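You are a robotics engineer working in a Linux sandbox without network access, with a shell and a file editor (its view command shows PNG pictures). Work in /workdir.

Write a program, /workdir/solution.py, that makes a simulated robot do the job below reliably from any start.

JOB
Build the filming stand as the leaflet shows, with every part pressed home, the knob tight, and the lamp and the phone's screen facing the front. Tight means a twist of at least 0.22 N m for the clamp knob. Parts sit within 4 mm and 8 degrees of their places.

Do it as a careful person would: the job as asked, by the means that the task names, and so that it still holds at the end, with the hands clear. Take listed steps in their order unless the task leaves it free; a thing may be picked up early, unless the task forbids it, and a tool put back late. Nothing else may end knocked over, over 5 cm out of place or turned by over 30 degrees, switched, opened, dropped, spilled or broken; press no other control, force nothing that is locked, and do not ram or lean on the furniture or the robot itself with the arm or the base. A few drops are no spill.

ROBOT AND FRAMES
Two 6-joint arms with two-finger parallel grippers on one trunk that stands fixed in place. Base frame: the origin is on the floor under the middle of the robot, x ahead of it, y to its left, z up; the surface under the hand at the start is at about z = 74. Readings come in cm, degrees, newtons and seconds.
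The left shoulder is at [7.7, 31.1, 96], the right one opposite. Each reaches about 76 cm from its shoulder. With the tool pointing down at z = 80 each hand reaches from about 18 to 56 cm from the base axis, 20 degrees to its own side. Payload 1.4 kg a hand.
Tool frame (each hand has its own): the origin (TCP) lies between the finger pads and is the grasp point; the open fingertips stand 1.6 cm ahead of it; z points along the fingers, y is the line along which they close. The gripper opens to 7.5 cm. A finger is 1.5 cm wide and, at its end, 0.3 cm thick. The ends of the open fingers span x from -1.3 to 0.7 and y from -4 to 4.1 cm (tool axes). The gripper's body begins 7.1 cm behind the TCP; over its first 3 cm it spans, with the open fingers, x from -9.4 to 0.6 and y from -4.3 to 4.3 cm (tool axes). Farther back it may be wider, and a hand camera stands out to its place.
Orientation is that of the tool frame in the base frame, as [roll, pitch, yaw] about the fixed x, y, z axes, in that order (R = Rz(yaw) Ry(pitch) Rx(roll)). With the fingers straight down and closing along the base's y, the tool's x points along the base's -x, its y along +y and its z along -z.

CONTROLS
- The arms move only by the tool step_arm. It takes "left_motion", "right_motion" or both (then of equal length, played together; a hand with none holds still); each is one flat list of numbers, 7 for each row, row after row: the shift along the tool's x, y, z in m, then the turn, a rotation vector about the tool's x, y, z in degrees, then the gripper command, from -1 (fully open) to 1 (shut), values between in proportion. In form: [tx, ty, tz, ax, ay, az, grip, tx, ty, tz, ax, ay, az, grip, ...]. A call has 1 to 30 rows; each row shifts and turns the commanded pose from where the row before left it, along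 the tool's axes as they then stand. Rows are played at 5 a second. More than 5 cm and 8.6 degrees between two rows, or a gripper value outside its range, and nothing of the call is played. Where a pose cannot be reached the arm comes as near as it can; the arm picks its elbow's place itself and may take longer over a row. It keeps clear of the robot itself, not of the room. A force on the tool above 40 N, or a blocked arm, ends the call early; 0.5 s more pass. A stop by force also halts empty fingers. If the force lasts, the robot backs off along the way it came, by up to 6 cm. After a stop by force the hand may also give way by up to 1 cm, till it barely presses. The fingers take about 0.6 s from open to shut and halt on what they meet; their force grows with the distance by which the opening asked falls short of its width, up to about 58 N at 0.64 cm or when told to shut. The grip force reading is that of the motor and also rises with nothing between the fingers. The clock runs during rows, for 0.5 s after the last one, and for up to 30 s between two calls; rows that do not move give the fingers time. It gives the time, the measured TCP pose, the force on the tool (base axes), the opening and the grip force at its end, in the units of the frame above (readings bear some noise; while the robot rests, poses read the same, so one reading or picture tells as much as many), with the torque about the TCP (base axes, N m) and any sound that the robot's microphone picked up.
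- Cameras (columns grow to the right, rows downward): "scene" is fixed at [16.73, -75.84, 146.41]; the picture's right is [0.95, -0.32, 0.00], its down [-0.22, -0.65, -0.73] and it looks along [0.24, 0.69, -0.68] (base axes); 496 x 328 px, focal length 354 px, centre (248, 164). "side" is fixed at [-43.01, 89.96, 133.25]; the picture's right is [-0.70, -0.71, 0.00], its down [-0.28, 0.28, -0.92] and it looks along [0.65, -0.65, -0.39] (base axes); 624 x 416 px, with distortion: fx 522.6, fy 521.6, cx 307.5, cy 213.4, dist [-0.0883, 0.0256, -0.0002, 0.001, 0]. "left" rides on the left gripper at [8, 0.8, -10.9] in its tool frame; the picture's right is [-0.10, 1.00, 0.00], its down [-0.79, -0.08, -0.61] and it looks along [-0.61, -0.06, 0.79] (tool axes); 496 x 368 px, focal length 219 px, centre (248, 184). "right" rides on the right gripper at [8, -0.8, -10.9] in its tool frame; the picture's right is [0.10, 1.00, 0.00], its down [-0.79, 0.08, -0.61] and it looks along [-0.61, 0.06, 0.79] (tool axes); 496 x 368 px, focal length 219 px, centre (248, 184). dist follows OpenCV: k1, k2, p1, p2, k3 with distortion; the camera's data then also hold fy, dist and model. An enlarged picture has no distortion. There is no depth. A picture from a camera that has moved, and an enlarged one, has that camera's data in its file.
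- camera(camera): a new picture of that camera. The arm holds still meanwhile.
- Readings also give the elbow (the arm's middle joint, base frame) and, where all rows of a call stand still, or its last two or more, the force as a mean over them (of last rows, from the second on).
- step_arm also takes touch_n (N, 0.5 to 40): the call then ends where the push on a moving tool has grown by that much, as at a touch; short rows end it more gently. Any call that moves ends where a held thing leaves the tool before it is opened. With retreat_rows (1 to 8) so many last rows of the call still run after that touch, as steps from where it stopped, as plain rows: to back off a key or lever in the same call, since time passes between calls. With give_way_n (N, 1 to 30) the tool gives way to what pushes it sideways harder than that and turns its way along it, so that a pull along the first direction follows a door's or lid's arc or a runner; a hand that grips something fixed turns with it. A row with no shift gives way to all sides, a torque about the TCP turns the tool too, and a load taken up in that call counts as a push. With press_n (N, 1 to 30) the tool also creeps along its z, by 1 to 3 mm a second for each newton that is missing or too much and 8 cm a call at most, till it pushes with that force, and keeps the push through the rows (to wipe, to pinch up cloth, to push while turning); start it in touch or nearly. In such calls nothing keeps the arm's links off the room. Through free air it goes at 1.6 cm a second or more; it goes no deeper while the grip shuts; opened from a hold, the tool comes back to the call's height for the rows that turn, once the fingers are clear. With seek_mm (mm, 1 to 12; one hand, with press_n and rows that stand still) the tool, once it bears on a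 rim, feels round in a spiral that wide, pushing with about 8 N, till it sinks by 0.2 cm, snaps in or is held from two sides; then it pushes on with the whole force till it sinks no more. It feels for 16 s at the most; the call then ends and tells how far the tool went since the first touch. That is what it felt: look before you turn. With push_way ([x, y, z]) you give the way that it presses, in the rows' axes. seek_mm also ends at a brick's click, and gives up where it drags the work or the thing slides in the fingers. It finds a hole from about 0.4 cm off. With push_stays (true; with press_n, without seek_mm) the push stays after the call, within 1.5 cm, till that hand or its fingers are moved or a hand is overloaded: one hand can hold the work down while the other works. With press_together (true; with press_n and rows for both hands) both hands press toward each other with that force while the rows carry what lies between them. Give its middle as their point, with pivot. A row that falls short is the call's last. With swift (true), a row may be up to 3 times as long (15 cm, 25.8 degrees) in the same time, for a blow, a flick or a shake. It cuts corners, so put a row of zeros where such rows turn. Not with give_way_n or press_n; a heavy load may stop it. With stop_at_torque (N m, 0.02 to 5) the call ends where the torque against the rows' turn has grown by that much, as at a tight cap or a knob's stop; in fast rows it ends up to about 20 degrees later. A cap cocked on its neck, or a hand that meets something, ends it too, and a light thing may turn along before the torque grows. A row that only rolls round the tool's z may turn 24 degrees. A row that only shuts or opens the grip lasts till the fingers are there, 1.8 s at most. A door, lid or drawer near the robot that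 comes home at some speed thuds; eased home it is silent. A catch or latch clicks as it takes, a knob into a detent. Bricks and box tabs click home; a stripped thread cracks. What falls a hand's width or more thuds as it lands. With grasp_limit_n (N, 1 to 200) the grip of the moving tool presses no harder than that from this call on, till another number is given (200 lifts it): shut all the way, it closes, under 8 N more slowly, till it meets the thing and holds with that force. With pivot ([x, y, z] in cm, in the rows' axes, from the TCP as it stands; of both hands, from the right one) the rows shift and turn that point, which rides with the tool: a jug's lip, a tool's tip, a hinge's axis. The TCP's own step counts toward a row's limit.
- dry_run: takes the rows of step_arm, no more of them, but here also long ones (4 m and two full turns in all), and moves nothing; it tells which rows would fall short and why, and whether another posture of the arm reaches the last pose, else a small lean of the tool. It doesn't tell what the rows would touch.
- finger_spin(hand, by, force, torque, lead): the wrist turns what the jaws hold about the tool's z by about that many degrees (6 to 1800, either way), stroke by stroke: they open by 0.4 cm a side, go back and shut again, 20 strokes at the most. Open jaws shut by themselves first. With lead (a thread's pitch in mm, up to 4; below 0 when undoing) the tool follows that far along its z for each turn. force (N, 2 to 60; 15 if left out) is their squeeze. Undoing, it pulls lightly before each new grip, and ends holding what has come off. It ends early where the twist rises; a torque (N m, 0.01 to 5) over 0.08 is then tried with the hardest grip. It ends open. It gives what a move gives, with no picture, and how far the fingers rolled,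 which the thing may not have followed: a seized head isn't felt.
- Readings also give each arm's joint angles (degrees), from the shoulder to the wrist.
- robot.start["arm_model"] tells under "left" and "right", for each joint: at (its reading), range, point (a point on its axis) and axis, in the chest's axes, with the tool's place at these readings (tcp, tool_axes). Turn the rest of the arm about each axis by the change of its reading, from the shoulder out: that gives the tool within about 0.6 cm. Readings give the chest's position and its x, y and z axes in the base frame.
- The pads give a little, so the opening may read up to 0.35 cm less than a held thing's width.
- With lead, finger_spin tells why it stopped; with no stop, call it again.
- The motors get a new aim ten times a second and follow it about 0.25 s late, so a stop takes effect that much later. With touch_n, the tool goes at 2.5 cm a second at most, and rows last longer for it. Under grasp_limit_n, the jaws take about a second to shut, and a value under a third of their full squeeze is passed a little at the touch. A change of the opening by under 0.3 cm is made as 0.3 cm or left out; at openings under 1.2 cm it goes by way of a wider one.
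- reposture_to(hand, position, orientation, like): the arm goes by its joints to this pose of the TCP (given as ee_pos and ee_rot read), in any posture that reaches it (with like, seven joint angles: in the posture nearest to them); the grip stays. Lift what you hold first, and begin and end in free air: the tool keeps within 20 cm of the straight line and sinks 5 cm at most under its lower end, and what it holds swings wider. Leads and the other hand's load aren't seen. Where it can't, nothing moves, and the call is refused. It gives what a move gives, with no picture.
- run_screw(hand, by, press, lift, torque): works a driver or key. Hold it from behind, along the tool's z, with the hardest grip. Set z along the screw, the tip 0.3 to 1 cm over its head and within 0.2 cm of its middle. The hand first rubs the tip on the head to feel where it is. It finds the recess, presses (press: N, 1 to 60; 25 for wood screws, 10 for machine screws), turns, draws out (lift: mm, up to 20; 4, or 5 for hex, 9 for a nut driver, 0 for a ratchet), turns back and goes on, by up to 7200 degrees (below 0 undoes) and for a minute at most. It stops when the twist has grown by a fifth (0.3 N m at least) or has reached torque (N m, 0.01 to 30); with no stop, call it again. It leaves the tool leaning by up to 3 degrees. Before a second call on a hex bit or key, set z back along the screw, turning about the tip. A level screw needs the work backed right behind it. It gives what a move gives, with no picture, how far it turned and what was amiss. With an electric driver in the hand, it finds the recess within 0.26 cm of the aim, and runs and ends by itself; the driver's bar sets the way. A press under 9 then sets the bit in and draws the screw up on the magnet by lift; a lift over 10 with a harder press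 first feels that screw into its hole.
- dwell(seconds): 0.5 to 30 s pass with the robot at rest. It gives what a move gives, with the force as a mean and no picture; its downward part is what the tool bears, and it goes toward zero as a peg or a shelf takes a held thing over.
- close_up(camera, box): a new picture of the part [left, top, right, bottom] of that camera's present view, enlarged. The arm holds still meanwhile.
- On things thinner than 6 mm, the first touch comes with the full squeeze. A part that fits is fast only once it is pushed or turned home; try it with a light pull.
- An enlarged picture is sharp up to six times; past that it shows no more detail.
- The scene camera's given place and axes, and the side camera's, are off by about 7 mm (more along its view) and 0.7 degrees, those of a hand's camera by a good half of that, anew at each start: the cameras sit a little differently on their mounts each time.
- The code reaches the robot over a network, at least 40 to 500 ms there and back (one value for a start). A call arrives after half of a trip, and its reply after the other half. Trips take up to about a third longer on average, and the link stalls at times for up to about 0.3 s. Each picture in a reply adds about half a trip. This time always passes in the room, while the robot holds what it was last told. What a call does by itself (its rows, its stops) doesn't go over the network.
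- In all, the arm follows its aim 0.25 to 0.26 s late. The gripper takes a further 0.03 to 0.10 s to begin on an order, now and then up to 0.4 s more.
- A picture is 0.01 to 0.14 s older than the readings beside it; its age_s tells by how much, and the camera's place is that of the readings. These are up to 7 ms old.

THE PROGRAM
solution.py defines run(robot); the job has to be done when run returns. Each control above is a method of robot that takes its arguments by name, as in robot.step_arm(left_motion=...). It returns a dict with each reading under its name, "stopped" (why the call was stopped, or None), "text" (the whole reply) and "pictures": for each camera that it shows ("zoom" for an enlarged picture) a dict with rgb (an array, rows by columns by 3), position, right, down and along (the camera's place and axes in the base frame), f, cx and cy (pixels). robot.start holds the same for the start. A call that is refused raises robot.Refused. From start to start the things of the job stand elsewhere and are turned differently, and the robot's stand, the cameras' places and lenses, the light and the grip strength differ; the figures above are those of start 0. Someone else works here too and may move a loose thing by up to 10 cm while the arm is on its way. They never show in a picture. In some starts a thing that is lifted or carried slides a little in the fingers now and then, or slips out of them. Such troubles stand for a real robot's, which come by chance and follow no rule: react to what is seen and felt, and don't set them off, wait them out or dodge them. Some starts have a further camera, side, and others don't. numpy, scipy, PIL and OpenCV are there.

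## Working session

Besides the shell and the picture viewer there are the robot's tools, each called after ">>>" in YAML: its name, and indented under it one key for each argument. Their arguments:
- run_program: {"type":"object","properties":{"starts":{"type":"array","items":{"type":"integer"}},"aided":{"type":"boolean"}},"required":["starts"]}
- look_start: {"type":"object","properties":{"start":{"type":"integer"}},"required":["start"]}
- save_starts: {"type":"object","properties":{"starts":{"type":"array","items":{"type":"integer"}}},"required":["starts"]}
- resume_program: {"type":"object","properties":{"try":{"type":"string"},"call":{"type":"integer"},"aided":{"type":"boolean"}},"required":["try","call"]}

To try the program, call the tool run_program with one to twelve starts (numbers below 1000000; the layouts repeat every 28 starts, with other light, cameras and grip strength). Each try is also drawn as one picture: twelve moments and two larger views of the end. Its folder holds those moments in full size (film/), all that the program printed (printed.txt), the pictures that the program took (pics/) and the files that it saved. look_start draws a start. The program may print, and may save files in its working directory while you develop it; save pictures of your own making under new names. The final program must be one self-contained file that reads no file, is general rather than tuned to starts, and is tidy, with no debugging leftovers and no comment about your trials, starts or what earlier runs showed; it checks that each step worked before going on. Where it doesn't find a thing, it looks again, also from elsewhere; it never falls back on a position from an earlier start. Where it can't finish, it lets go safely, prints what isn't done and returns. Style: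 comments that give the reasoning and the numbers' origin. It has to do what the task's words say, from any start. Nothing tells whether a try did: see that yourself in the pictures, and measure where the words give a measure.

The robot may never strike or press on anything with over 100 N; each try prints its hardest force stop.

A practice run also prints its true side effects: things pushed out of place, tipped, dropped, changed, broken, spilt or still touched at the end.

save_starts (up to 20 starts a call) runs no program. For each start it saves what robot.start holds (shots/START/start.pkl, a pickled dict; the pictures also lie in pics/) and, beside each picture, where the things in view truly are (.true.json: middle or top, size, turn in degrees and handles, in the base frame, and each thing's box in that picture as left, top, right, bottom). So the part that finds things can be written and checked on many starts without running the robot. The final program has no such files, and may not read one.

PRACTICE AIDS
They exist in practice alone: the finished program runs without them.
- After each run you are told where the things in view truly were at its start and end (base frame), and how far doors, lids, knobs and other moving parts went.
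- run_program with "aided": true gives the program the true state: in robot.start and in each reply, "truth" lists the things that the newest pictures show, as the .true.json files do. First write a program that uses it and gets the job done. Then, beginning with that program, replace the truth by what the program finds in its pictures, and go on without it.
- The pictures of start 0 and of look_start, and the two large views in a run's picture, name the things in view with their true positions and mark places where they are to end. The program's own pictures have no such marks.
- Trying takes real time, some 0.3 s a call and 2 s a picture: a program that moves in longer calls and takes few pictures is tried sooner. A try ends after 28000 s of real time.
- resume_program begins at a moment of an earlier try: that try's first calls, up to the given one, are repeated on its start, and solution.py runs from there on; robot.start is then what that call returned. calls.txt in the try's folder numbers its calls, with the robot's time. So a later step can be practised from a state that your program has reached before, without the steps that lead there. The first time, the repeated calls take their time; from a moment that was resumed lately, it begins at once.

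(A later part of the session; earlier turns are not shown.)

```bash
cd /workdir && cat src/g_bench.py
```

```text
from f_arm import *

# --------------------------------------------------------------------------------------
# The workplace as a whole: looking at things, and finding a free way among them.
# --------------------------------------------------------------------------------------
SLIP = spread(0.5, 0.05, 0.5, 2, 9, 2)            # how a thing may slide between the pads, in the tool's axes
NUDGE = spread(0.8, 0.8, 0, 0, 0, 8)              # how a thing may be pushed about on the table
SEATED = spread(0.04, 0.04, 0.04, 0.6, 0.6, 1.5)  # the play of a part in its seat
SEEN = 0.35                                       # the share of a thing's edges that a picture has to bear out
ATTITUDES = np.array([turn(Y, -outward) @ turn(X, sideways) @ turn(Z, yaw) @ turn(Y, 180) for outward in range(-30, 71, 10)
                      for sideways in range(-60, 61, 20) for yaw in range(-120, 121, 30)])


class Bench:
    def __init__(self, robot):
        self.robot, self.room, self.things = robot, Room(), []
        self.belief, self.reserved, self.unseen, self.greys = self.room.belief, [], [], {}
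        self.arms = {side: Arm(robot, side, self.room) for side in SIDES}
        self.arms["left"].twin, self.arms["right"].twin = self.arms["right"], self.arms["left"]
        self.lenses = robot.start["pictures"]
        self.eyes = {name: self.arms[name].eye if name in SIDES else
                     Frame(self.room, camera_pose(picture), spread(0.9, 0.9, 0.9, 0.9, 0.9, 0.9))
                     for name, picture in self.lenses.items()}

    def add(self, kind, T, cov):
        self.things.append(Thing(kind, self.room, T, cov))
        return self.things[-1]

    @property
    def board(self):
        return next(t for t in self.things if t.kind is WORK_BOARD)

    def all(self, kind):
        return [t for t in self.things if t.kind is kind]

    def standing(self):
        return [t for t in self.things if not isinstance(t.parent, Arm)]

    def on_table(self, points):
        """Roughly: the table goes on for 20 cm round the board, but for 4 cm only at the robot's side."""
        if not self.all(WORK_BOARD):
            return (np.abs(points[..., :2] - (48, 0)) < (34, 68)).all(-1)
        return (np.abs(apply(inv(self.board.T), points)[..., :2] - (0, 5)) < (62, 30)).all(-1)

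    def lay(self, thing):
        """A thing lies loose from now on. What lies on the board goes along if the board is pushed."""
        on_board = (np.abs(apply(inv(self.board.T), thing.middle)[:2]) < (42, 17.5)).all()
        thing.hand_to(self.board if on_board else self.room)

    def loose(self, thing):
        return thing.parent in (self.room, self.board)

    def rides_on(self, thing, other):
        return isinstance(thing, Thing) and (thing.parent is other or self.rides_on(thing.parent, other))

    # ---- looking

    def view(self, name, picture):
        """Wrap a picture with its camera and with what the robot hides in it."""
        arm = self.arms.get(name)
        if arm:
            arm.moved_to(camera_pose(picture) @ inv(arm.mount))
        covers = [(hand_outline(round(a.width, 1), a is not arm), inv(self.eyes[name].T) @ a.T) for a in self.arms.values()]
        covers += [(TRUNK, inv(self.eyes[name].T))] * (arm is None)
        balls = [ball for a in self.arms.values() if a is not arm
                 for ball in zip(arm_balls(a.frames(a.q))[:LINK_BALLS], BALL_RADII)]
        view = View(picture, self.eyes[name].T, covers, balls)
        view.eye, view.name = self.eyes[name], name
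        return view

    def picture(self, name, points=None, margin=1.0):
        """A new picture, enlarged round some points with a margin in cm."""
        lens = View(self.lenses[name], self.eyes[name].T)
        if points is None:
            half, middle = lens.size / 2, lens.size / 2
        else:
            pixels = np.clip(lens.project(points), 0, lens.size)
            near = max(np.linalg.norm(points - lens.camera[:3, 3], axis=1).min(), 5)
            half = np.ptp(pixels, axis=0) / 2 + margin * lens.f / near
            # An enlarged picture is sharp up to six times.
            half = lens.size / 2 * np.clip((half / (lens.size / 2)).max(), 1 / 6, 1)
            middle = np.clip((pixels.min(0) + pixels.max(0)) / 2, half, lens.size - half)
        corners = [int(round(v)) for v in (*(middle - half), *(middle + half))]
        return self.view(name, self.robot.call("close_up", camera=name, box=corners)["pictures"]["zoom"])

    def keep(self, view):
        """Pin a view's camera to the room, so that the view stays of use after the arm has moved on."""
        view.eye = Frame(view.eye, np.eye(4), np.zeros((6, 6)))
        view.eye.hand_to(self.room)
        return view

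    def hiders(self, *but):
        return [(t.kind.body, t.T) for t in self.things if t not in but and t.kind is not WORK_BOARD]

    def observe(self, view, thing, jump=None, riders=(), least=SEEN):
        """Fit a thing in a view and, if enough of its edges are there, believe it. Returns the fit.

        jump: the covariance of a slip or a push that the thing may or may not have had.
        riders: things that are fitted as one with it; together they are harder to mistake.
        """
        T, view.camera = thing.T, view.eye.T
        H = thing.jacobian(T[:3, 3]) - view.eye.jacobian(T[:3, 3])
        others = [(t.shape, t.T) for t in self.things if t not in (thing, *riders) and t.kind is not WORK_BOARD]
        # However sharp the picture, the shapes and the lens are true to 0.15 mm across, 0.4 % in range.
        sight = thing.middle - view.camera[:3, 3]
        floor = spread(0.015, 0.015, 0.015, 0.15, 0.15, 0.15) + 4 * SEATED * bool(riders)
        floor[:3, :3] += 0.004 ** 2 * np.outer(sight, sight)
        if self.edge_on(view, thing):
            floor, jump = floor + in_axes(T, spread(0.6, 0, 0.6, 0, 5, 0)), None
        if thing.kind.soft and isinstance(thing.parent, Arm) and view.eye is thing.parent.eye:
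            floor[:3, :3] += 0.02 ** 2 * np.outer(sight, sight)
            self.see_squash(view, thing, others)
        prior, items = self.belief.covariance(H) + floor, [(t.shape, inv(T) @ t.T) for t in (thing, *riders)]
        result = fit([view], items, T, prior, others)
        if jump is not None:
            wider = prior + in_axes(thing.parent.T, jump)
            afar = max((fit([view], items, T, wider, others, start, wide=start is None) for start in (result.T, None, None)),
                       key=lambda option: option.support)
            change = between(T, afar.T)
            surprise = change @ inv(prior + afar.cov) @ change
            better = afar.support > result.support + (-0.02 if surprise > 25 else 0.07)
            # A few edge points can be fitted almost anywhere.
            if better and afar.support >= least and afar.count > 35:
                thing.loosen(jump)
                result, prior = afar, wider
        if result.support >= least:
            self.believe(H, T, prior, result, floor)
        return result

    def edge_on(self, view, thing):
        """Seen from within its own plane, the phone shows little of where in that plane it is."""
        return thing.kind is PHONE and abs(unit(thing.middle - view.eye.T[:3, 3]) @ thing.T[:3, 1]) < 0.25

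    def see_squash(self, view, thing, others):
        """Foam flattens evenly between the pads, to 1.7 mm more than the opening reads, but may also keep round."""
        across, whole = thing.local[1, :3], thing.kind.shape
        flattening = 1 - (thing.parent.width + 0.17) / np.ptp(whole.corners[:, 0])
        flat = Shape(moved(whole.solids, pose(np.eye(3) - flattening * np.outer(across, across))), 0.08)
        cov = spread(0.2, 0.2, 0.2, 3, 3, 3)
        thing.squashed = max((flat, whole), key=lambda shape: fit([view], [(shape, np.eye(4))], thing.T, cov, others).support)

    def believe(self, H, T, prior, result, floor):
        self.belief.update(H, result.information, (result.information + inv(prior)) @ between(T, result.T), floor)

    def rests_like(self, thing, T):
        """A thing has come to rest with the height and the lean of this pose."""
        goal = nudge(thing.T, np.r_[0, 0, T[2, 3] - thing.T[2, 3], rotvec(swing(thing.T[:3, :3] @ T[2, :3], Z)[:3, :3])])
        information = inv(spread(1e3, 1e3, 0.02, 0.1, 0.1, 1e4))
        self.belief.update(thing.jacobian(thing.T[:3, 3]), information, information @ between(thing.T, goal), 0)

    def calibrate_eye(self, arm):
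        """Find where the hand's camera truly sits, from the fingers in its picture."""
        fingers = Shape(finger(1, arm.width) + finger(-1, arm.width))
        view = self.picture(arm.side, apply(arm.T, fingers.corners[fingers.corners[:, 2] > -2]), 1.5)
        view.covers = []
        T = arm.T
        H = arm.jacobian(T[:3, 3]) - arm.eye.jacobian(T[:3, 3])
        floor = spread(0.03, 0.02, 0.05, 0.3, 0.3, 0.3)
        prior = self.belief.covariance(H) + floor
        result = fit([view], [(fingers, np.eye(4))], T, prior)
        if result.support > 0.4:
            self.believe(H, T, prior, result, floor)
        return result

    # ---- clearance

    def obstacles(self, *but):
        return [(t.kind.body, t.T) for t in self.standing() if t not in but] + self.unseen

    def gaps(self, points, radii, obstacles, table=True):
        """For each row of balls: the least distance to the table and the obstacles, up to 4 cm."""
        gap = np.minimum((points[..., 2] - radii - TABLE).min(-1), 4.0) if table else np.full(len(points), 4.0)
        low, high = points.min(-2), points.max(-2)
        for shape, T in obstacles:
            corners = apply(T, shape.corners)
            lower, upper = corners.min(0) - 4 - radii.max(), corners.max(0) + 4 + radii.max()
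            rows = np.flatnonzero(((high > lower) & (low < upper)).all(-1))
            row, ball = np.nonzero(((points[rows] > lower) & (points[rows] < upper)).all(-1))
            if len(row):
                np.minimum.at(gap, rows[row], shape.distance(apply(inv(T), points[rows[row], ball])) - radii[ball])
        return gap

    def hand_gaps(self, tools, opening, obstacles):
        return self.gaps(apply(tools, hand_points(opening)), HAND[:, 3], obstacles + [(TRUNK, np.eye(4))])

    def thing_gaps(self, kind, poses, obstacles):
        return self.gaps(apply(poses, kind.probes), np.zeros(len(kind.probes)), obstacles)

    def arm_gaps(self, arm, frames, obstacles, other=True):
        """The links against the things and the trunk, the hand against its upper arm, and all against the other arm."""
        balls = arm_balls(frames)
        gap = np.minimum(self.gaps(balls[:, :LINK_BALLS], BALL_RADII[:LINK_BALLS], obstacles),
                         (TRUNK.distance(balls[:, 6:LINK_BALLS]) - BALL_RADII[6:LINK_BALLS]).min(-1) + 1)
        gap = np.minimum(gap, ball_gaps(balls, balls)[:, :UPPER_BALLS, LINK_BALLS:].min((1, 2)) + 1)
        if other:
            gap = np.minimum(gap, ball_gaps(balls, arm_balls(arm.twin.frames(arm.twin.q))).min((1, 2)) - 1)
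        return gap

    def clearance(self, arm, Q, other=True):
        frames = arm.frames(Q)
        obstacles = self.obstacles() + [(t.kind.body, t.T) for t in self.things if other and t.parent is arm.twin]
        gap = np.minimum(self.arm_gaps(arm, frames, obstacles, other),
                         self.hand_gaps(frames[:, 6], max(arm.width, arm.opening), obstacles))
        if arm.load:
            gap = np.minimum(gap, self.thing_gaps(arm.load.kind, frames[:, 6] @ arm.load.local, obstacles))
        return gap

    # ---- going places

    def route(self, arm, goal):
        """Joint waypoints to the goal that keep 2 cm clear, or near the ends as clear as these are."""
        ends = np.array([arm.q, goal])
        tools, end_gaps = arm.frames(ends)[:, 6], self.clearance(arm, ends)

        def lifted(end, height):
            return np.clip(arm.joints(shift(z=max(0, height - tools[end, 2, 3])) @ tools[end]), LOW + 1, HIGH - 1)

        def candidates():
            yield []
            for rise in (3, 6, 9, 13, 17, 22):
                height = tools[:, 2, 3].min() + rise
                yield [lifted(0, height), lifted(1, height)]
            for rise in (2, 5, 9):
                height = tools[:, 2, 3].max() + rise
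                yield [lifted(0, height), lifted(1, height)]
            for attempt in range(120):
                up = [lifted(end, tools[end, 2, 3] + RANDOM.uniform(0, 14)) for end in (0, 1)]
                via = (up[0] + up[1]) / 2 + (RANDOM.normal(size=6) * (8, 8, 10, 15, 10, 25) - (0, 8, 5, 0, 0, 0)) * (0.4 + attempt / 70)
                yield [up[0], np.clip(via, LOW + 1, HIGH - 1), up[1]]

        best = -np.inf, None
        for vias in candidates():
            way = np.array([arm.q, *vias, goal])
            marks = np.r_[0, np.cumsum(np.abs(np.diff(way, axis=0)) @ (0.7, 0.6, 0.6, 0.4, 0.3, 0.15) + 1e-6)]
            stops = np.linspace(0, marks[-1], 3 + int(marks[-1] / 2))
            Q = np.array([np.interp(stops, marks, joint) for joint in way.T]).T
            needed = np.minimum(2.0, np.minimum(end_gaps[0] + 0.08 * stops, end_gaps[1] + 0.08 * stops[::-1]) - 0.25)
            spare = (self.clearance(arm, Q) - needed).min()
            if spare >= 0:
                return Q[1:]
            best = max(best, (spare, Q[1:]), key=lambda option: option[0])
        if best[0] < -1.0:
            raise Trouble(f"no free way for the {arm.side} arm")
        return best[1]

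    def go(self, arm, T, speed=1.0):
        goal = arm.joints(T)
        if leeway(goal) < -1:
            raise Trouble(f"out of the {arm.side} arm's reach")
        if not arm.follow(self.route(arm, goal), speed):
            raise Trouble(f"the {arm.side} arm was stopped on its way")

    def park(self, arm):
        """Out to the arm's own side and a little back, where it is in the way of neither the other arm nor the cameras."""
        T = shift(*foot(arm.side)) @ turn(Z, 105 * SIDES[arm.side]) @ shift(19, 0, 4) @ turn(Y, 180)
        if apart(arm.T, T)[0] > 4:
            self.go(arm, T)

    def viewpoints(self, point, distance, avoid, busy=None):
        """Arms and tool poses from which a hand's camera has a clear sight of a point, the best first."""
        options, hiders = [], self.hiders()
        for arm in [busy.twin] if busy else self.arms.values():
            # The fingers fill the lower half of the picture, so the point goes into the upper half.
            sight = apply(arm.eye.local, distance * unit(Z - 0.38 * Y))
            tools = shift(*point) @ turn(Z, heading(point - foot(arm.side))) @ ATTITUDES @ shift(*-sight)
            Q, rays = arm.joints(tools, True), unit(apply(tools, arm.eye.local[None, :3, 3])[:, 0] - point)
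            cost = 10 * (1 - rays[:, 2]) + 5 / np.maximum(leeway(Q), 1) + np.abs(Q - arm.q).max(1) / 100
            for eye in avoid:
                cost += 6 * np.clip((rays @ unit(eye - point) - 0.85) / 0.15, 0, 1)
            good = np.flatnonzero(leeway(Q) > 3)
            options += [(cost[i], arm, tools[i], rays[i]) for i in good[self.clearance(arm, Q[good], bool(busy)) > 2]]
        if busy:
            hiders.append((hand_outline(round(busy.width, 1), True), busy.T))
        for _, arm, T, ray in sorted(options, key=lambda option: option[0]):
            line = point + np.outer(np.arange(5, distance - 5), ray)
            if self.gaps(line[None], np.zeros(len(line)), hiders)[0] > 0.7:
                yield arm, T

    def go_look(self, point, distance, avoid=(), busy=None):
        """Bring a hand's camera over a point, this near if it can, and unlike the eyes to avoid. A busy arm stays."""
        for further in (0, 6, 12, 18):
            for arm, T in self.viewpoints(point, distance + further, avoid, busy):
                if not busy:
                    self.park(arm.twin)
                self.go(arm, T)
                return arm
        raise Trouble("no place to look from")
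```

```bash
cd /workdir && sed -n 1,490p src/h_plan.py
```

```text
from g_bench import *

# --------------------------------------------------------------------------------------
# Choosing how to take a thing up, and how to get it from there into a grasp that suits its
# goal: directly, by passing it to the other hand, or by putting it down somewhere handier.
# Costs are plain numbers: about 1 for an easy move, infinite if blocked or out of reach.
# --------------------------------------------------------------------------------------
BACK, STAND_OFF = 3.5, 9.0  # a hand comes in and leaves along its fingers from this far: at the table, at the other hand
REGRASP, PASS, PUT = 2.5, 1.5, 5.0
SKEWS = np.array([40, 10, 46, 0.9, 0.9])  # how far a pinch may be off square, in degrees and cm; pads hold to some 45 degrees


class Holds:
    """Tool poses in a thing's frame, each with the width that it grips and a cost."""

    def __init__(self, poses, widths, costs):
        self.poses, self.widths, self.costs = np.array(poses), np.array(widths), np.array(costs, float)

    def __getitem__(self, index):
        return Holds(self.poses[index], self.widths[index], self.costs[index])

    def __len__(self):
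        return len(self.poses)

    def costing(self, costs):
        return Holds(self.poses, self.widths, costs)

    def varied(self, count, kind):
        """Indices of the cheapest few that are unlike each other."""
        order, chosen = np.argsort(self.costs)[:np.isfinite(self.costs).sum()], []
        marks = apply(self.poses, np.array([(0, 0, 0), (0, 0, -4), (3, 0, 0)]))
        while len(order) and len(chosen) < count:
            chosen.append(order[0])
            twins = apply(kind.symmetries, marks[order[0]])
            order = order[np.linalg.norm(marks[order, None] - twins, axis=-1).max(2).min(1) > 0.9]
        return np.array(chosen, int)


@functools.lru_cache(None)
def all_holds(kind):
    """The holds at which only the pads touch a thing."""
    found = []
    for (middle, axis, width, cost), way, angle in itertools.product(kind.grips, (1, -1), range(0, 360, 5)):
        G = shift(*middle) @ swing(Y, way * axis) @ turn(Y, angle) @ shift(z=-PAD)
        points = apply(G @ np.array([shift(z=z) for z in (0.2, -1, -2.5)]), hand_points(width + 0.3))
        if (kind.body.distance(points) - HAND[:, 3]).min() > 0:
            found.append((G, width, cost))
    return Holds(*zip(*found))


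def skewed(squares, skews):
    """Tool poses turned about the middle of their pads and shifted in the pads' plane."""
    motions = np.tile(np.eye(4), (len(skews), 1, 1))
    motions[:, :3, :3], motions[:, (0, 2), 3] = rotations(np.radians(skews[:, :3])), skews[:, 3:] + (0, PAD)
    return squares @ motions @ shift(z=-PAD)


def pinches(kind, poses):
    """These poses centred on what lies between the pads, and how much that narrows within 0.35 cm of the fingertips."""
    x, y, z = np.moveaxis(apply(inv(poses), kind.skin), -1, 0)
    low, high, inner_low, inner_high = (sign * np.where((np.abs(x) < 0.6) & (z < tip), sign * y, -9).max(1)
                                        for tip in (1.35, 1.0) for sign in (-1, 1))
    centred = poses.copy()
    centred[:, :3, 3] += poses[:, :3, 1] * ((low + high) / 2)[:, None]
    taper = np.where((high - low > 0.8) & (high - low < 6.6), np.maximum(inner_low - low, high - inner_high), 9)
    return Holds(centred, np.clip(high - low + 0.1, 0, WIDEST), np.zeros(len(poses))), taper


class Goal:
    """A pose in a parent frame, reached from above.

    The thing enters its parent depth above the pose, after passing over a stud of some height.
    It may be let go up to short above the pose. finish: "press", "turn", or "slide" for
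    what slides home by its own weight. "slot" is for a long thing that goes in corner first.
    """

    def __init__(self, parent, local, depth=0.0, finish=None, short=0.0, stud=0.0):
        self.parent, self.local, self.depth, self.finish = parent, local, depth, finish
        self.short, self.rise = short, depth + stud + 1.2

    @property
    def T(self):
        return self.parent.T @ self.local


class Pick:
    """An arm, its tool's pose in the thing's frame, the width there and the opening to come in with."""

    def __init__(self, cost, arm, grasp, width, opening, ease=0.0, skewed=False):
        self.cost, self.arm, self.grasp, self.width, self.opening = cost, arm, grasp, width, opening
        self.ease, self.skewed = ease, skewed


class Drop:
    """Where an arm's load is to go: a goal, the thing's turn there, how far short it is let go, and its point that leads."""

    def __init__(self, cost, arm, goal, symmetry=np.eye(4), short=0.0, tip=np.zeros(3)):
        self.cost, self.arm, self.goal, self.symmetry, self.short, self.tip = cost, arm, goal, symmetry, short, tip

    @property
    def T(self):
        return self.goal.T @ self.symmetry

    @property
    def mouth(self):
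        return apply(self.T, self.tip) + self.goal.depth * Z

    @property
    def offset(self):
        """From where the leading point is to end, to where it is."""
        return apply(self.arm.load.T, self.tip) - apply(self.T, self.tip)

    def tool_at(self, height):
        """The tool's pose at which its load is this far above its end."""
        return shift(z=height) @ self.T @ inv(self.arm.load.local)


def slant(tools):
    return np.degrees(np.arccos(np.clip(-tools[..., 2, 2], -1, 1)))


def wrist_lever(tools):
    """How far to the side of the TCP the wrist stands."""
    return np.linalg.norm(tools[..., :2, 0] * TOOL[0] + tools[..., :2, 2] * TOOL[1], axis=-1)


def strain(arm, tools, rise=0.0, back=BACK, easy_slant=40):
    """The cost of working at each tool pose: more near the joints' limits, and more aslant."""
    room = leeway(arm.joints(tools, True))
    good = (room > 1) & (slant(tools) < 105)
    for T in (tools[good] @ shift(z=-back), shift(z=rise) @ tools[good]):
        room[good] = np.minimum(room[good], leeway(arm.joints(T, True)))
    return np.where(good & (room > 1), 5 / np.maximum(room, 1) + (slant(tools) / easy_slant) ** 2, np.inf)


def finite(costs):
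    return np.flatnonzero(np.isfinite(costs))


class Planner:
    def __init__(self, bench):
        self.bench, self.arms = bench, list(bench.arms.values())

    # ---- the cost of one move, for many tool poses at once

    def crowding(self, stations, obstacles):
        """The cost of the hand's nearness to things over some stations (tool poses, openings)."""
        gap = np.full(len(stations[0][0]), 4.0)
        for tools, openings in stations:
            left = np.flatnonzero(gap > 0.05)
            gap[left] = np.minimum(gap[left], self.bench.hand_gaps(tools[left], openings[left], obstacles))
        return np.where(gap > 0.05, 0.25 / (np.abs(gap) + 0.1), np.inf)

    def reach(self, arm, tools, rise, obstacles):
        costs = strain(arm, tools, rise)
        left = finite(costs)
        costs[left[self.bench.arm_gaps(arm, arm.frames(arm.joints(tools[left], True)), obstacles, False) < 1]] = np.inf
        return costs

    def picking(self, arm, tools, widths, obstacles):
        """The costs of taking a thing up, and the openings to come in with."""
        costs, openings = self.reach(arm, tools, 2.5, obstacles), widths.copy()
        left = finite(costs)
        tools, widths, spares = tools[left], widths[left], np.array([1.2, 0.7, 0.35])
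        options = [0.4 / spare + self.crowding([(tools @ shift(z=-back), np.minimum(widths + 2 * spare, WIDEST))
                                                for back in (0, 1.5, BACK)], obstacles) for spare in spares]
        costs[left] += np.min(options, 0) + np.where(np.isfinite(self.crowding([(tools, widths)], obstacles)), 0, np.inf)
        openings[left] = np.minimum(widths + 2 * spares[np.argmin(options, 0)], WIDEST)
        return costs, openings

    def placing(self, arm, tools, widths, goal, obstacles):
        """The costs of bringing a thing down, and how far short of its place it must be let go."""
        costs = self.reach(arm, tools, goal.rise, obstacles)
        left, extra, shorts = finite(costs), np.full(len(tools), np.inf), np.zeros(len(tools))
        for short in np.linspace(0, goal.short, 1 + math.ceil(goal.short)):
            ends = shift(z=short) @ tools[left]
            stations = [(ends @ shift(z=-back), widths[left] + 0.9) for back in (0, 1.5, BACK)]
            stations += [(shift(z=z) @ ends, widths[left]) for z in np.linspace(0, goal.rise - short, 2 + int(goal.rise / 2.5))]
            extra[left], shorts[left] = short + self.crowding(stations, obstacles), short
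            left = left[np.isinf(extra[left])]
        return costs + extra, shorts

    def fitting(self, arm, kind, holds, goal, obstacles):
        """For each hold: the cost of fitting the part with it, the best of its turns, and how far short."""
        tools = (goal.T @ kind.symmetries[:, None] @ holds.poses).reshape(-1, 4, 4)
        costs = strain(arm, tools, goal.rise) + (slant(tools) / 40) ** 2
        # When there are many holds to judge, every fifth of a round thing's turns is enough.
        rank = costs.reshape(kind.turns, -1).argsort(0).argsort(0).ravel()
        left = finite(np.where(rank % (5 if kind.turns > 4 and len(holds) > 30 else 1) == 0, costs, np.inf))
        costs, shorts = np.full((2, len(tools)), np.inf)
        costs[left], shorts[left] = self.placing(arm, tools[left], np.tile(holds.widths, kind.turns)[left], goal, obstacles)
        # With the elbow near its stretch, a slip of some degrees in the hand would put the goal out of reach.
        costs[left] += (np.maximum(60 - arm.joints(shift(z=goal.rise) @ tools[left], True)[:, 2], 0) / 15) ** 2
        costs += (slant(tools) / 40) ** 2 + REGRASP * ((wrist_lever(tools) > 7) & (goal.finish == "press"))
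        costs, shorts = costs.reshape(kind.turns, -1), shorts.reshape(kind.turns, -1)
        # The hand's camera should have the mouth well within its picture, which is 40 degrees to either side.
        sight = np.degrees(np.arccos(unit(inv(holds.poses @ arm.mount)[:, :3, 3])[:, 2]))
        askew = np.abs(holds.poses[:, :3, 1] @ np.array([axis for _, axis, _, _ in kind.grips]).T).max(1) < 0.985
        best, rows = costs.argmin(0), np.arange(len(holds))
        return costs[best, rows] + 3 * np.clip((sight - 25) / 10, 0, 1) + 12 * askew, kind.symmetries[best], shorts[best, rows]

    # ---- from hand to hand

    def clashing(self, gives, takes):
        """For each pair of holds: the cost of the two hands' nearness as one comes in and the other leaves."""
        gap = np.full((len(gives), len(takes)), 4.0)
        gap[gives.poses[:, :3, 2] @ takes.poses[:, :3, 2].T > 0.6] = 0
        for still, moving, table in ((gives, takes, gap), (takes, gives, gap.T)):
            for row, T, width in zip(table, still.poses, still.widths):
                for back in (0, 2, 5):
                    left = np.flatnonzero(row > 0.35)
                    points = apply(inv(T) @ moving.poses[left] @ shift(z=-back), hand_points(np.minimum(moving.widths[left] + 1.6, WIDEST)))
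                    row[left] = np.minimum(row[left], self.bench.gaps(points, HAND[:, 3], [(hand_outline(round(width, 1), True), np.eye(4))], False))
        return np.where(gap > 0.35, 0.6 / np.maximum(gap, 0.35), np.inf)

    def passing(self, giver, kind, gives, takes, count):
        """Poses of a thing between the arms, and the costs of passing it there, by pose, giver's hold and taker's hold."""
        poses = np.tile(np.eye(4), (count, 1, 1))
        turns = unit(RANDOM.normal(size=(count, 4)))
        poses[:, :3, :3] = rotations(unit(turns[:, :3]) * 2 * np.arccos(turns[:, 3:]))
        middles = RANDOM.uniform((27, -24, 84), (48, 6, 102), (count, 3))
        poses[:, :3, 3] = middles - poses[:, :3, :3] @ kind.shape.middle
        a, b = (strain(arm, poses[:, None] @ holds.poses, 0, STAND_OFF, 90)
                for arm, holds in ((giver, gives), (giver.twin, takes)))
        a += (middles[:, 2:] - 84) / 30
        keep = np.isfinite(a.min(1) + b.min(1))
        return poses[keep], a[keep, :, None] + b[keep, None] + self.clashing(gives, takes) + takes.costs + PASS

    def takes(self, arm, kind, goal, obstacles):
        """The holds in which an arm can fit a part best, in all of the part's turns if these are few."""
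        holds = all_holds(kind)
        if kind.turns > 4:
            holds = holds[np.abs(holds.poses[:, 1, 1]) > 0.999]
        holds = holds.costing(holds.costs + self.fitting(arm, kind, holds, goal, obstacles)[0])
        holds = holds[holds.varied(10, kind)]
        turns = kind.symmetries[::1 + kind.turns // 12]
        return Holds((turns[:, None] @ holds.poses).reshape(-1, 4, 4), np.tile(holds.widths, len(turns)), np.tile(holds.costs, len(turns)))

    def values(self, arm, kind, holds, goal, obstacles):
        """What it costs from each hold on to get the part fitted, by this hand or by the other."""
        values = holds.costs + self.fitting(arm, kind, holds, goal, obstacles)[0]
        if values.min(initial=np.inf) > holds.costs.min(initial=np.inf) + PASS + 4:
            some, takes = holds.varied(20, kind), self.takes(arm.twin, kind, goal, obstacles)
            if len(some) and len(takes):
                costs = self.passing(arm, kind, holds[some], takes, 900)[1].min((0, 2), initial=np.inf)
                values[some] = np.minimum(values[some], holds.costs[some] + costs)
        return values

    def meeting(self, giver, goal):
        """The best pose in which to pass the load on toward its goal, and the other hand's pick there."""
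        bench, taker, kind, obstacles = self.bench, giver.twin, giver.load.kind, self.bench.obstacles()
        gives, takes = Holds([inv(giver.load.local)], [giver.width + 0.2], [0]), self.takes(taker, kind, goal, obstacles)
        if not len(takes):
            return None, None
        poses, costs = self.passing(giver, kind, gives, takes, 5000)
        j, costs = costs[:, 0].argmin(1), costs[:, 0].min(1)
        order = np.argsort(costs)[:min(300, np.isfinite(costs).sum())]
        poses, j, costs = poses[order], j[order], costs[order]
        gap, balls = bench.thing_gaps(kind, poses, obstacles), []
        for arm, tools in ((giver, poses @ gives.poses), (taker, poses @ takes.poses[j])):
            for back in (STAND_OFF, 0):
                frames = arm.frames(arm.joints(tools @ shift(z=-back), True))
                gap = np.min([gap, bench.arm_gaps(arm, frames, obstacles, False), bench.hand_gaps(frames[:, 6], WIDEST, obstacles)], 0)
            balls.append(arm_balls(frames))
        # Leaving out the fingers, the arms have to stay as far apart as the robot itself would keep them.
        bodies = np.arange(len(BALL_RADII)) != FINGER_BALL
        apart_by = ball_gaps(*balls)[:, bodies][:, :, bodies]
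        costs += np.where((gap > 2) & (apart_by.min((1, 2), initial=9) > -1), 2 / np.maximum(gap, 2), np.inf)
        if np.isinf(costs.min(initial=np.inf)):
            return None, None
        k = costs.argmin()
< truncated 124 characters >

    # ---- whole moves

    def skewed_holds(self, arm, thing, obstacles):
        """Pinches at a slant to a thing's faces. Where they are needed few fit, so the roomiest are varied over and over."""
        kind, plain, count = thing.kind, all_holds(thing.kind), 40000
        which, skews = RANDOM.integers(len(plain), size=count), SKEWS * RANDOM.uniform(-1, 1, (count, 5))
        for step in (0.25, 0.2, 0.12, 0.08, 0):
            poses = skewed(plain.poses[which], skews)
            lowest = apply(thing.T @ poses, PALM[0].corners)[..., 2].min(1)
            keep = finite(np.where(lowest > TABLE, strain(arm, thing.T @ poses, 2.5), np.inf))[:1500 if step < 0.25 else 4000]
            holds, taper = pinches(kind, poses[keep])
            keep, holds, taper = keep[taper < 0.6], holds[taper < 0.6], taper[taper < 0.6]
            tools, openings = thing.T @ holds.poses, np.minimum(holds.widths + 1.0, WIDEST)
            own = (kind.body.distance(apply(holds.poses, hand_points(holds.widths + 0.5))) - HAND[:, 3]).min(1, initial=9)
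            gap = np.min([self.bench.hand_gaps(tools @ shift(z=-back), openings, obstacles) for back in (0, BACK)], 0)
            holds.costs = 4 + np.abs(skews[keep, :3]) @ (0.12, 0, 0.06) + 15 * np.maximum(taper - 0.2, 0)
            faults = np.maximum(0.3 - gap, 0) + np.maximum(-own, 0)
            best = keep[np.argsort(holds.costs + strain(arm, tools, 2.5) + 20 * faults)[:150]]
            if not step or not len(best):
                return holds[(own > 0) & (taper < 0.32)]
            children = np.repeat(best, 20)
            which, skews = which[np.r_[best, children]], skews[np.r_[best, children]]
            skews[len(best):] = np.clip(skews[len(best):] + step * SKEWS * RANDOM.normal(size=(len(children), 5)), -SKEWS, SKEWS)

    def pick(self, thing, goal=None):
        """The best way to take a thing up, with an eye to its goal; None if there is no way."""
        kind, options, obstacles = thing.kind, [], self.bench.obstacles(thing)
        for askew, arm in itertools.product((False, True), self.arms):
            if askew and any(option.ease < 7 and not option.skewed for option in options):
                break
            holds = self.skewed_holds(arm, thing, obstacles) if askew else all_holds(kind)
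            eases, openings = self.picking(arm, thing.T @ holds.poses, holds.widths, obstacles)
            left = finite(eases)
            left = left[np.argsort((eases + holds.costs)[left])[:150 if askew else None]]
            costs = (eases + holds.costs)[left]
            if goal and len(left):
                values = self.values(arm, kind, holds[left].costing(costs), goal, obstacles)
                costs = np.minimum(values, costs + PUT + 8) if kind.steady else values
            options += [Pick(cost, arm, holds.poses[i], holds.widths[i], openings[i], eases[i], askew)
                        for cost, i in zip(costs, left) if cost < np.inf]
        return min(options, key=lambda option: option.cost, default=None)

    def direct(self, arm, goal):
        """Fitting the load as it is held now."""
        held = Holds([inv(arm.load.local)], [arm.width + 0.2], [0])
        (cost,), (symmetry,), (short,) = self.fitting(arm, arm.load.kind, held, goal, self.bench.obstacles())
        return Drop(cost, arm, goal, symmetry, short)

    def spots(self, kind, rests, obstacles):
        """Poses on the board or just off its ends in which a thing can be put down, and costs: more where it is cramped."""
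        board, count = self.bench.board.T, 5000
        poses = np.tile(board, (count, 1, 1))
        poses[:, :3, :3] = rotations(np.outer(RANDOM.uniform(0, 2 * math.pi, count), Z))
        poses[:, :3, 3] = apply(board, RANDOM.uniform((-54, -17.5, 0), (54, 17.5, 0), (count, 3)))
        poses = poses @ np.array(rests)[RANDOM.integers(len(rests), size=count)]
        x, y, _ = np.abs(apply(inv(board) @ poses, kind.body.corners)).T
        poses[:, 2, 3] += (BOARD - TABLE) * (x.max(0) < 42)
        poses = poses[((x.max(0) < 42) | (x.min(0) > 42.5)) & (x.max(0) < 55) & (y.max(0) < 17.5)]
        standing = [(shape, T) for shape, T in obstacles if shape is not WORK_BOARD.body] + self.bench.reserved
        probes = kind.probes[:60]
        gaps = self.bench.gaps(apply(poses, probes), np.zeros(len(probes)), standing, False)
        return poses[gaps > 1.2], 3 / gaps[gaps > 1.2] - 0.75

    def putting(self, arm, goal=None):
        """Where to put the load down so that it can be taken up again, if there is a goal toward that."""
        bench, kind, obstacles = self.bench, arm.load.kind, self.bench.obstacles()
        grasp, spot = inv(arm.load.local), Goal(bench.room, np.eye(4), short=0.6)
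        if not kind.steady:
            return None
        poses, costs = self.spots(kind, kind.steady, obstacles)

        def turns(poses):
            """Of the thing's symmetries, that which has the hand most upright."""
            return kind.symmetries[(poses[:, 2, :3] @ (kind.symmetries @ grasp)[:, :3, 2].T).argmin(1)]

        costs += strain(arm, poses @ turns(poses) @ grasp, spot.rise) + np.linalg.norm(poses[:, :3, 3] - arm.T[:3, 3], axis=1) / 60
        order = np.argsort(costs)[:min(900, np.isfinite(costs).sum())]
        poses, costs, later = poses[order], costs[order], []
        for taker in self.arms:
            for rest in kind.steady:
                holds = all_holds(kind)
                tools = shift(60, 0, TABLE) @ rest @ holds.poses
                holds = holds.costing(holds.costs + self.crowding([(tools, np.minimum(holds.widths + 1.1, WIDEST))], []))
                holds = holds[finite(np.where(slant(tools) < 35, holds.costs, np.inf))]
                holds = holds.costing(self.values(taker, kind, holds, goal, obstacles) if goal and len(holds) else holds.costs)
                holds = holds[holds.varied(8, kind)]
                later += [(taker, S @ G, width, cost + np.where(poses[:, 2, :3] @ rest[2, :3] > 0.99, strain(taker, poses @ S @ G, 2.5), np.inf), cost)
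                          for G, width, cost in zip(holds.poses, holds.widths, holds.costs) for S in kind.symmetries[::1 + kind.turns // 6]]
        if not later or not len(poses):
            return None
        hopes = np.array([hope for _, _, _, hope, _ in later])
        order = np.argsort(costs + hopes.min(0))[:250]
        poses, costs, hopes = poses[order], costs[order], hopes[:, order]
        placing, shorts = self.placing(arm, poses @ turns(poses) @ grasp, np.full(len(poses), arm.width + 0.2), spot, obstacles)
        costs += placing + 4 * shorts
        onward, ranks = np.full(len(poses), np.inf), hopes.argsort(0).argsort(0)
        for (taker, G, width, hope, cost), hope, rank in zip(later, hopes, ranks):
            left = finite(np.where(rank < 4, costs + hope, np.inf))
            picks = self.picking(taker, poses[left] @ G, np.full(len(left), width), obstacles + bench.reserved)[0]
            onward[left] = np.minimum(onward[left], picks + cost)
        best = (costs + onward).argmin()
        if np.isfinite(costs[best] + onward[best]):
            return Drop(onward[best] + PUT, arm, Goal(bench.room, poses[best]), turns(poses)[best], shorts[best])

    def lowering(self, arm):
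        """For a load that cannot be put down steadily: the pose on the table from which it has least far to tip."""
        kind, obstacles, spot = arm.load.kind, self.bench.obstacles(), Goal(self.bench.room, np.eye(4), short=0.6)
        poses, costs = self.spots(kind, [kind.resting(down) for down in RANDOM.normal(size=(300, 3))], obstacles)
        placing, shorts = self.placing(arm, poses @ inv(arm.load.local), np.full(len(poses), arm.width + 0.2), spot, obstacles)
        costs += placing + 3 * apply(poses, kind.shape.middle[None])[:, 0, 2]
        if np.isfinite(costs).any():
            return Drop(costs.min(), arm, Goal(self.bench.room, poses[costs.argmin()]), short=shorts[costs.argmin()])

    def pressing(self, thing):
        """The grasp on a seated part that bends the soft wrist least under a push."""
        holds, options = all_holds(thing.kind), []
        for arm in self.arms:
            costs, openings = self.picking(arm, thing.T @ holds.poses, holds.widths, self.bench.obstacles(thing))
            costs += wrist_lever(thing.T @ holds.poses) / 1.5 + np.linalg.norm(apply(holds.poses, PAD * Z[None])[:, 0, :2], axis=1)
            options += [Pick(costs[i], arm, holds.poses[i], holds.widths[i], openings[i]) for i in finite(costs)]
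        if not options:
            raise Trouble(f"no way to press the {thing.name} home")
        return min(options, key=lambda option: option.cost)

    def stroke(self, knob):
        """The arm that can turn the knob furthest in one go, and its tool's poses round the knob, clockwise."""
        options = []
        for arm, lean in itertools.product(self.arms, (0, 10, -10, 20, -20)):
            circle = np.array([turn(Z, -angle) for angle in range(0, 720, 6)]) @ shift(z=1.3) @ turn(Y, 180 + lean) @ shift(z=-PAD)
            ends = np.flatnonzero(np.r_[True, strain(arm, knob.T @ circle, 1.0) > 1.5, True])
            k = np.diff(ends).argmax()
            options.append((np.diff(ends)[k] - abs(lean), arm, circle[ends[k]:ends[k + 1] - 1]))
        _, arm, poses = max(options, key=lambda option: option[0])
        if len(poses) < 6:
            raise Trouble("no hand can turn the knob")
        return arm, poses

    # ---- the base

    def base_path(self, base):
        """A way to slide the base to a good site, past the blocks and past as many parts as may be.

        There it faces the robot, within 40 cm of the left arm's foot, which can then turn the knob with
        an upright hand. Returns the base's poses, or None if it is well enough where it is, and the
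        parts that have to be moved out of its way.
        """
        bench, count = self.bench, 3000
        start = np.r_[apply(base.T, (*SOCKET, 0))[:2], heading(base.T[:, 0])]
        sites = RANDOM.uniform((33, 7, -96), (47, 24, -84), (count, 3))
        sites[0] = start[0], start[1], (start[2] + 270) % 360 - 270
        far = np.linalg.norm(sites[:, :2] - foot("left")[:2], axis=1)
        cost = ((sites[:, 0] - 38) / 5) ** 2 + ((sites[:, 1] - 13) / 4) ** 2 + ((sites[:, 2] + 90) / 5) ** 2 + 3 * np.maximum(far - 39, 0)
        sites[:, 2] += 360 * np.round((start[2] - sites[:, 2] + RANDOM.uniform(-25, 25, count)) / 360)
        vias = start + (sites - start) * RANDOM.random((count, 3)) + RANDOM.normal(size=(count, 3)) * (4, 4, 0)
        vias[0], cost[0] = start, cost[0] - 1.5
        cost += (np.linalg.norm((vias - start)[:, :2], axis=1) + np.linalg.norm((sites - vias)[:, :2], axis=1)) / 15
        states = np.concatenate([np.linspace(start + 0 * vias, vias, 13), np.linspace(vias, sites, 13)[1:]]).swapaxes(0, 1)
        paths = np.tile(np.eye(4), (count * 25, 1, 1))
        paths[:, :3, :3] = rotations(np.outer(np.radians(states[..., 2]), Z))
        paths[:, :3, 3] = np.c_[states[..., :2].reshape(-1, 2), np.full(len(paths), BOARD)]
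        paths = paths.reshape(count, 25, 4, 4) @ shift(*-np.array(SOCKET))
        # It may hang over the board's edge by 2 cm at the site and 4 cm on its way.
        overhang = (np.abs(apply(inv(bench.board.T) @ paths, BASE.body.corners[:8:2])[..., :2]) - (42, 17.5)).max((2, 3))
        cost += 20 * np.maximum(overhang[:, -1] - 2, 0) + 20 * np.maximum(overhang.max(1) - max(4, overhang[0, 0]), 0)
        best = np.argsort(cost)[:400]
        paths, cost, swept = paths[best], cost[best], {}
        for thing in bench.things:
            if thing.kind not in (BASE, WORK_BOARD):
                gaps = (np.abs(apply(inv(paths) @ thing.T, thing.kind.probes[:70])[..., :2]) - (10, 7)).max(-1).min(-1)
                lack = np.maximum(np.clip(gaps[:, 0] - 0.2, 0.1, 1.2) - gaps.min(1), np.where(best == 0, 0.8, 2) - gaps[:, -1])
                if thing.kind.steady and thing.kind.grips:
                    swept[thing] = lack > 0
                    cost += 1.2 * swept[thing]
                else:
                    cost += 20 * np.maximum(lack, 0)
        k = cost.argmin()
        return paths[k] if best[k] else None, [thing for thing in swept if swept[thing][k]]

    def dragging(self, base, path):
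        """The grasp that takes the base furthest along a path at the least strain, and that part of the path."""
        holds, obstacles, options = all_holds(BASE), self.bench.obstacles(base), []
        # The pads creep up the socket meanwhile, so they take a new hold after 18 cm or 90 degrees.
        path = path[np.cumsum([max(np.divide(apart(A, B), (18, 90))) for A, B in zip([path[0], *path], path)]) < 1]
        for arm in self.arms:
            costs, openings = self.picking(arm, base.T @ holds.poses, holds.widths, obstacles)
            left = finite(costs)
            for i, strains in zip(left, strain(arm, path[:, None] @ holds.poses[left], 1.0).T):
                far = int(np.argmax(np.r_[strains, np.inf] > 4))
                cost = costs[i] + np.max(strains[:far], initial=0) + 3 * (far < len(path)) + 8 * (1 - far / len(path))
                options.append((Pick(cost, arm, holds.poses[i], holds.widths[i], openings[i]), far))
        for pick, far in sorted(options, key=lambda option: option[0].cost):
            if far > 1 and self.bench.hand_gaps(path[:far] @ pick.grasp, pick.width + 1.2, obstacles).min() > 0.5:
                return pick, path[:far]
        raise Trouble("no grasp to slide the base with")


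def leaflet(base, placed):
    """The leaflet's steps in their order: each part's kind and its goal. placed: the parts already on."""
    yield REMOTE, Goal(base, shift(*FRAME, 1.2), 0.6, "slide", 0.5)
    yield COLUMN, Goal(base, shift(*SOCKET, 1.2), 2.2, "press")
    column = placed[COLUMN]
    for k, (kind, direction) in enumerate(((SHORT_ARM, 180), (LONG_ARM, 0), (MEDIUM_ARM, -90))):
        # The column has a collar up to 2.6 cm, a shaft up to 13.8 and a stud of 1.8; sleeves are 1.8 cm high, hubs 2.
        z, squared = 2.6 + 3.8 * k, nearest(column, base.T)
        yield SLEEVE, Goal(column, squared @ shift(z=z), 13.8 - z, "slide", max(0, 9 - z), 1.8)
        yield kind, Goal(column, squared @ shift(z=z + 1.8) @ turn(Z, direction), 12.0 - z, "slide", max(0, 7 - z), 1.8)
    yield KNOB, Goal(column, shift(z=14.0), 1.6, "turn")
    for kind, arm, length in ((CRADLE, MEDIUM_ARM, 8.0), (LAMP, LONG_ARM, 11.5), (MICROPHONE, SHORT_ARM, 7.5)):
        facing = 90 * round(heading((inv(placed[arm].T) @ base.T)[:, 0]) / 90)
        yield kind, Goal(placed[arm], shift(length, 0, 0.6) @ turn(Z, facing), 1.4, "press")
    yield PHONE, Goal(placed[CRADLE], nearest(placed[CRADLE], base.T) @ shift(z=1.75), 1.65, "slot")
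    yield WINDSCREEN, Goal(placed[MICROPHONE], shift(z=3.28), 2.82, "press")


def nearest(thing, T):
    """The symmetry of a thing that turns it most like a pose."""
    return min(thing.kind.symmetries, key=lambda S: apart(thing.T @ S, T)[1])
```

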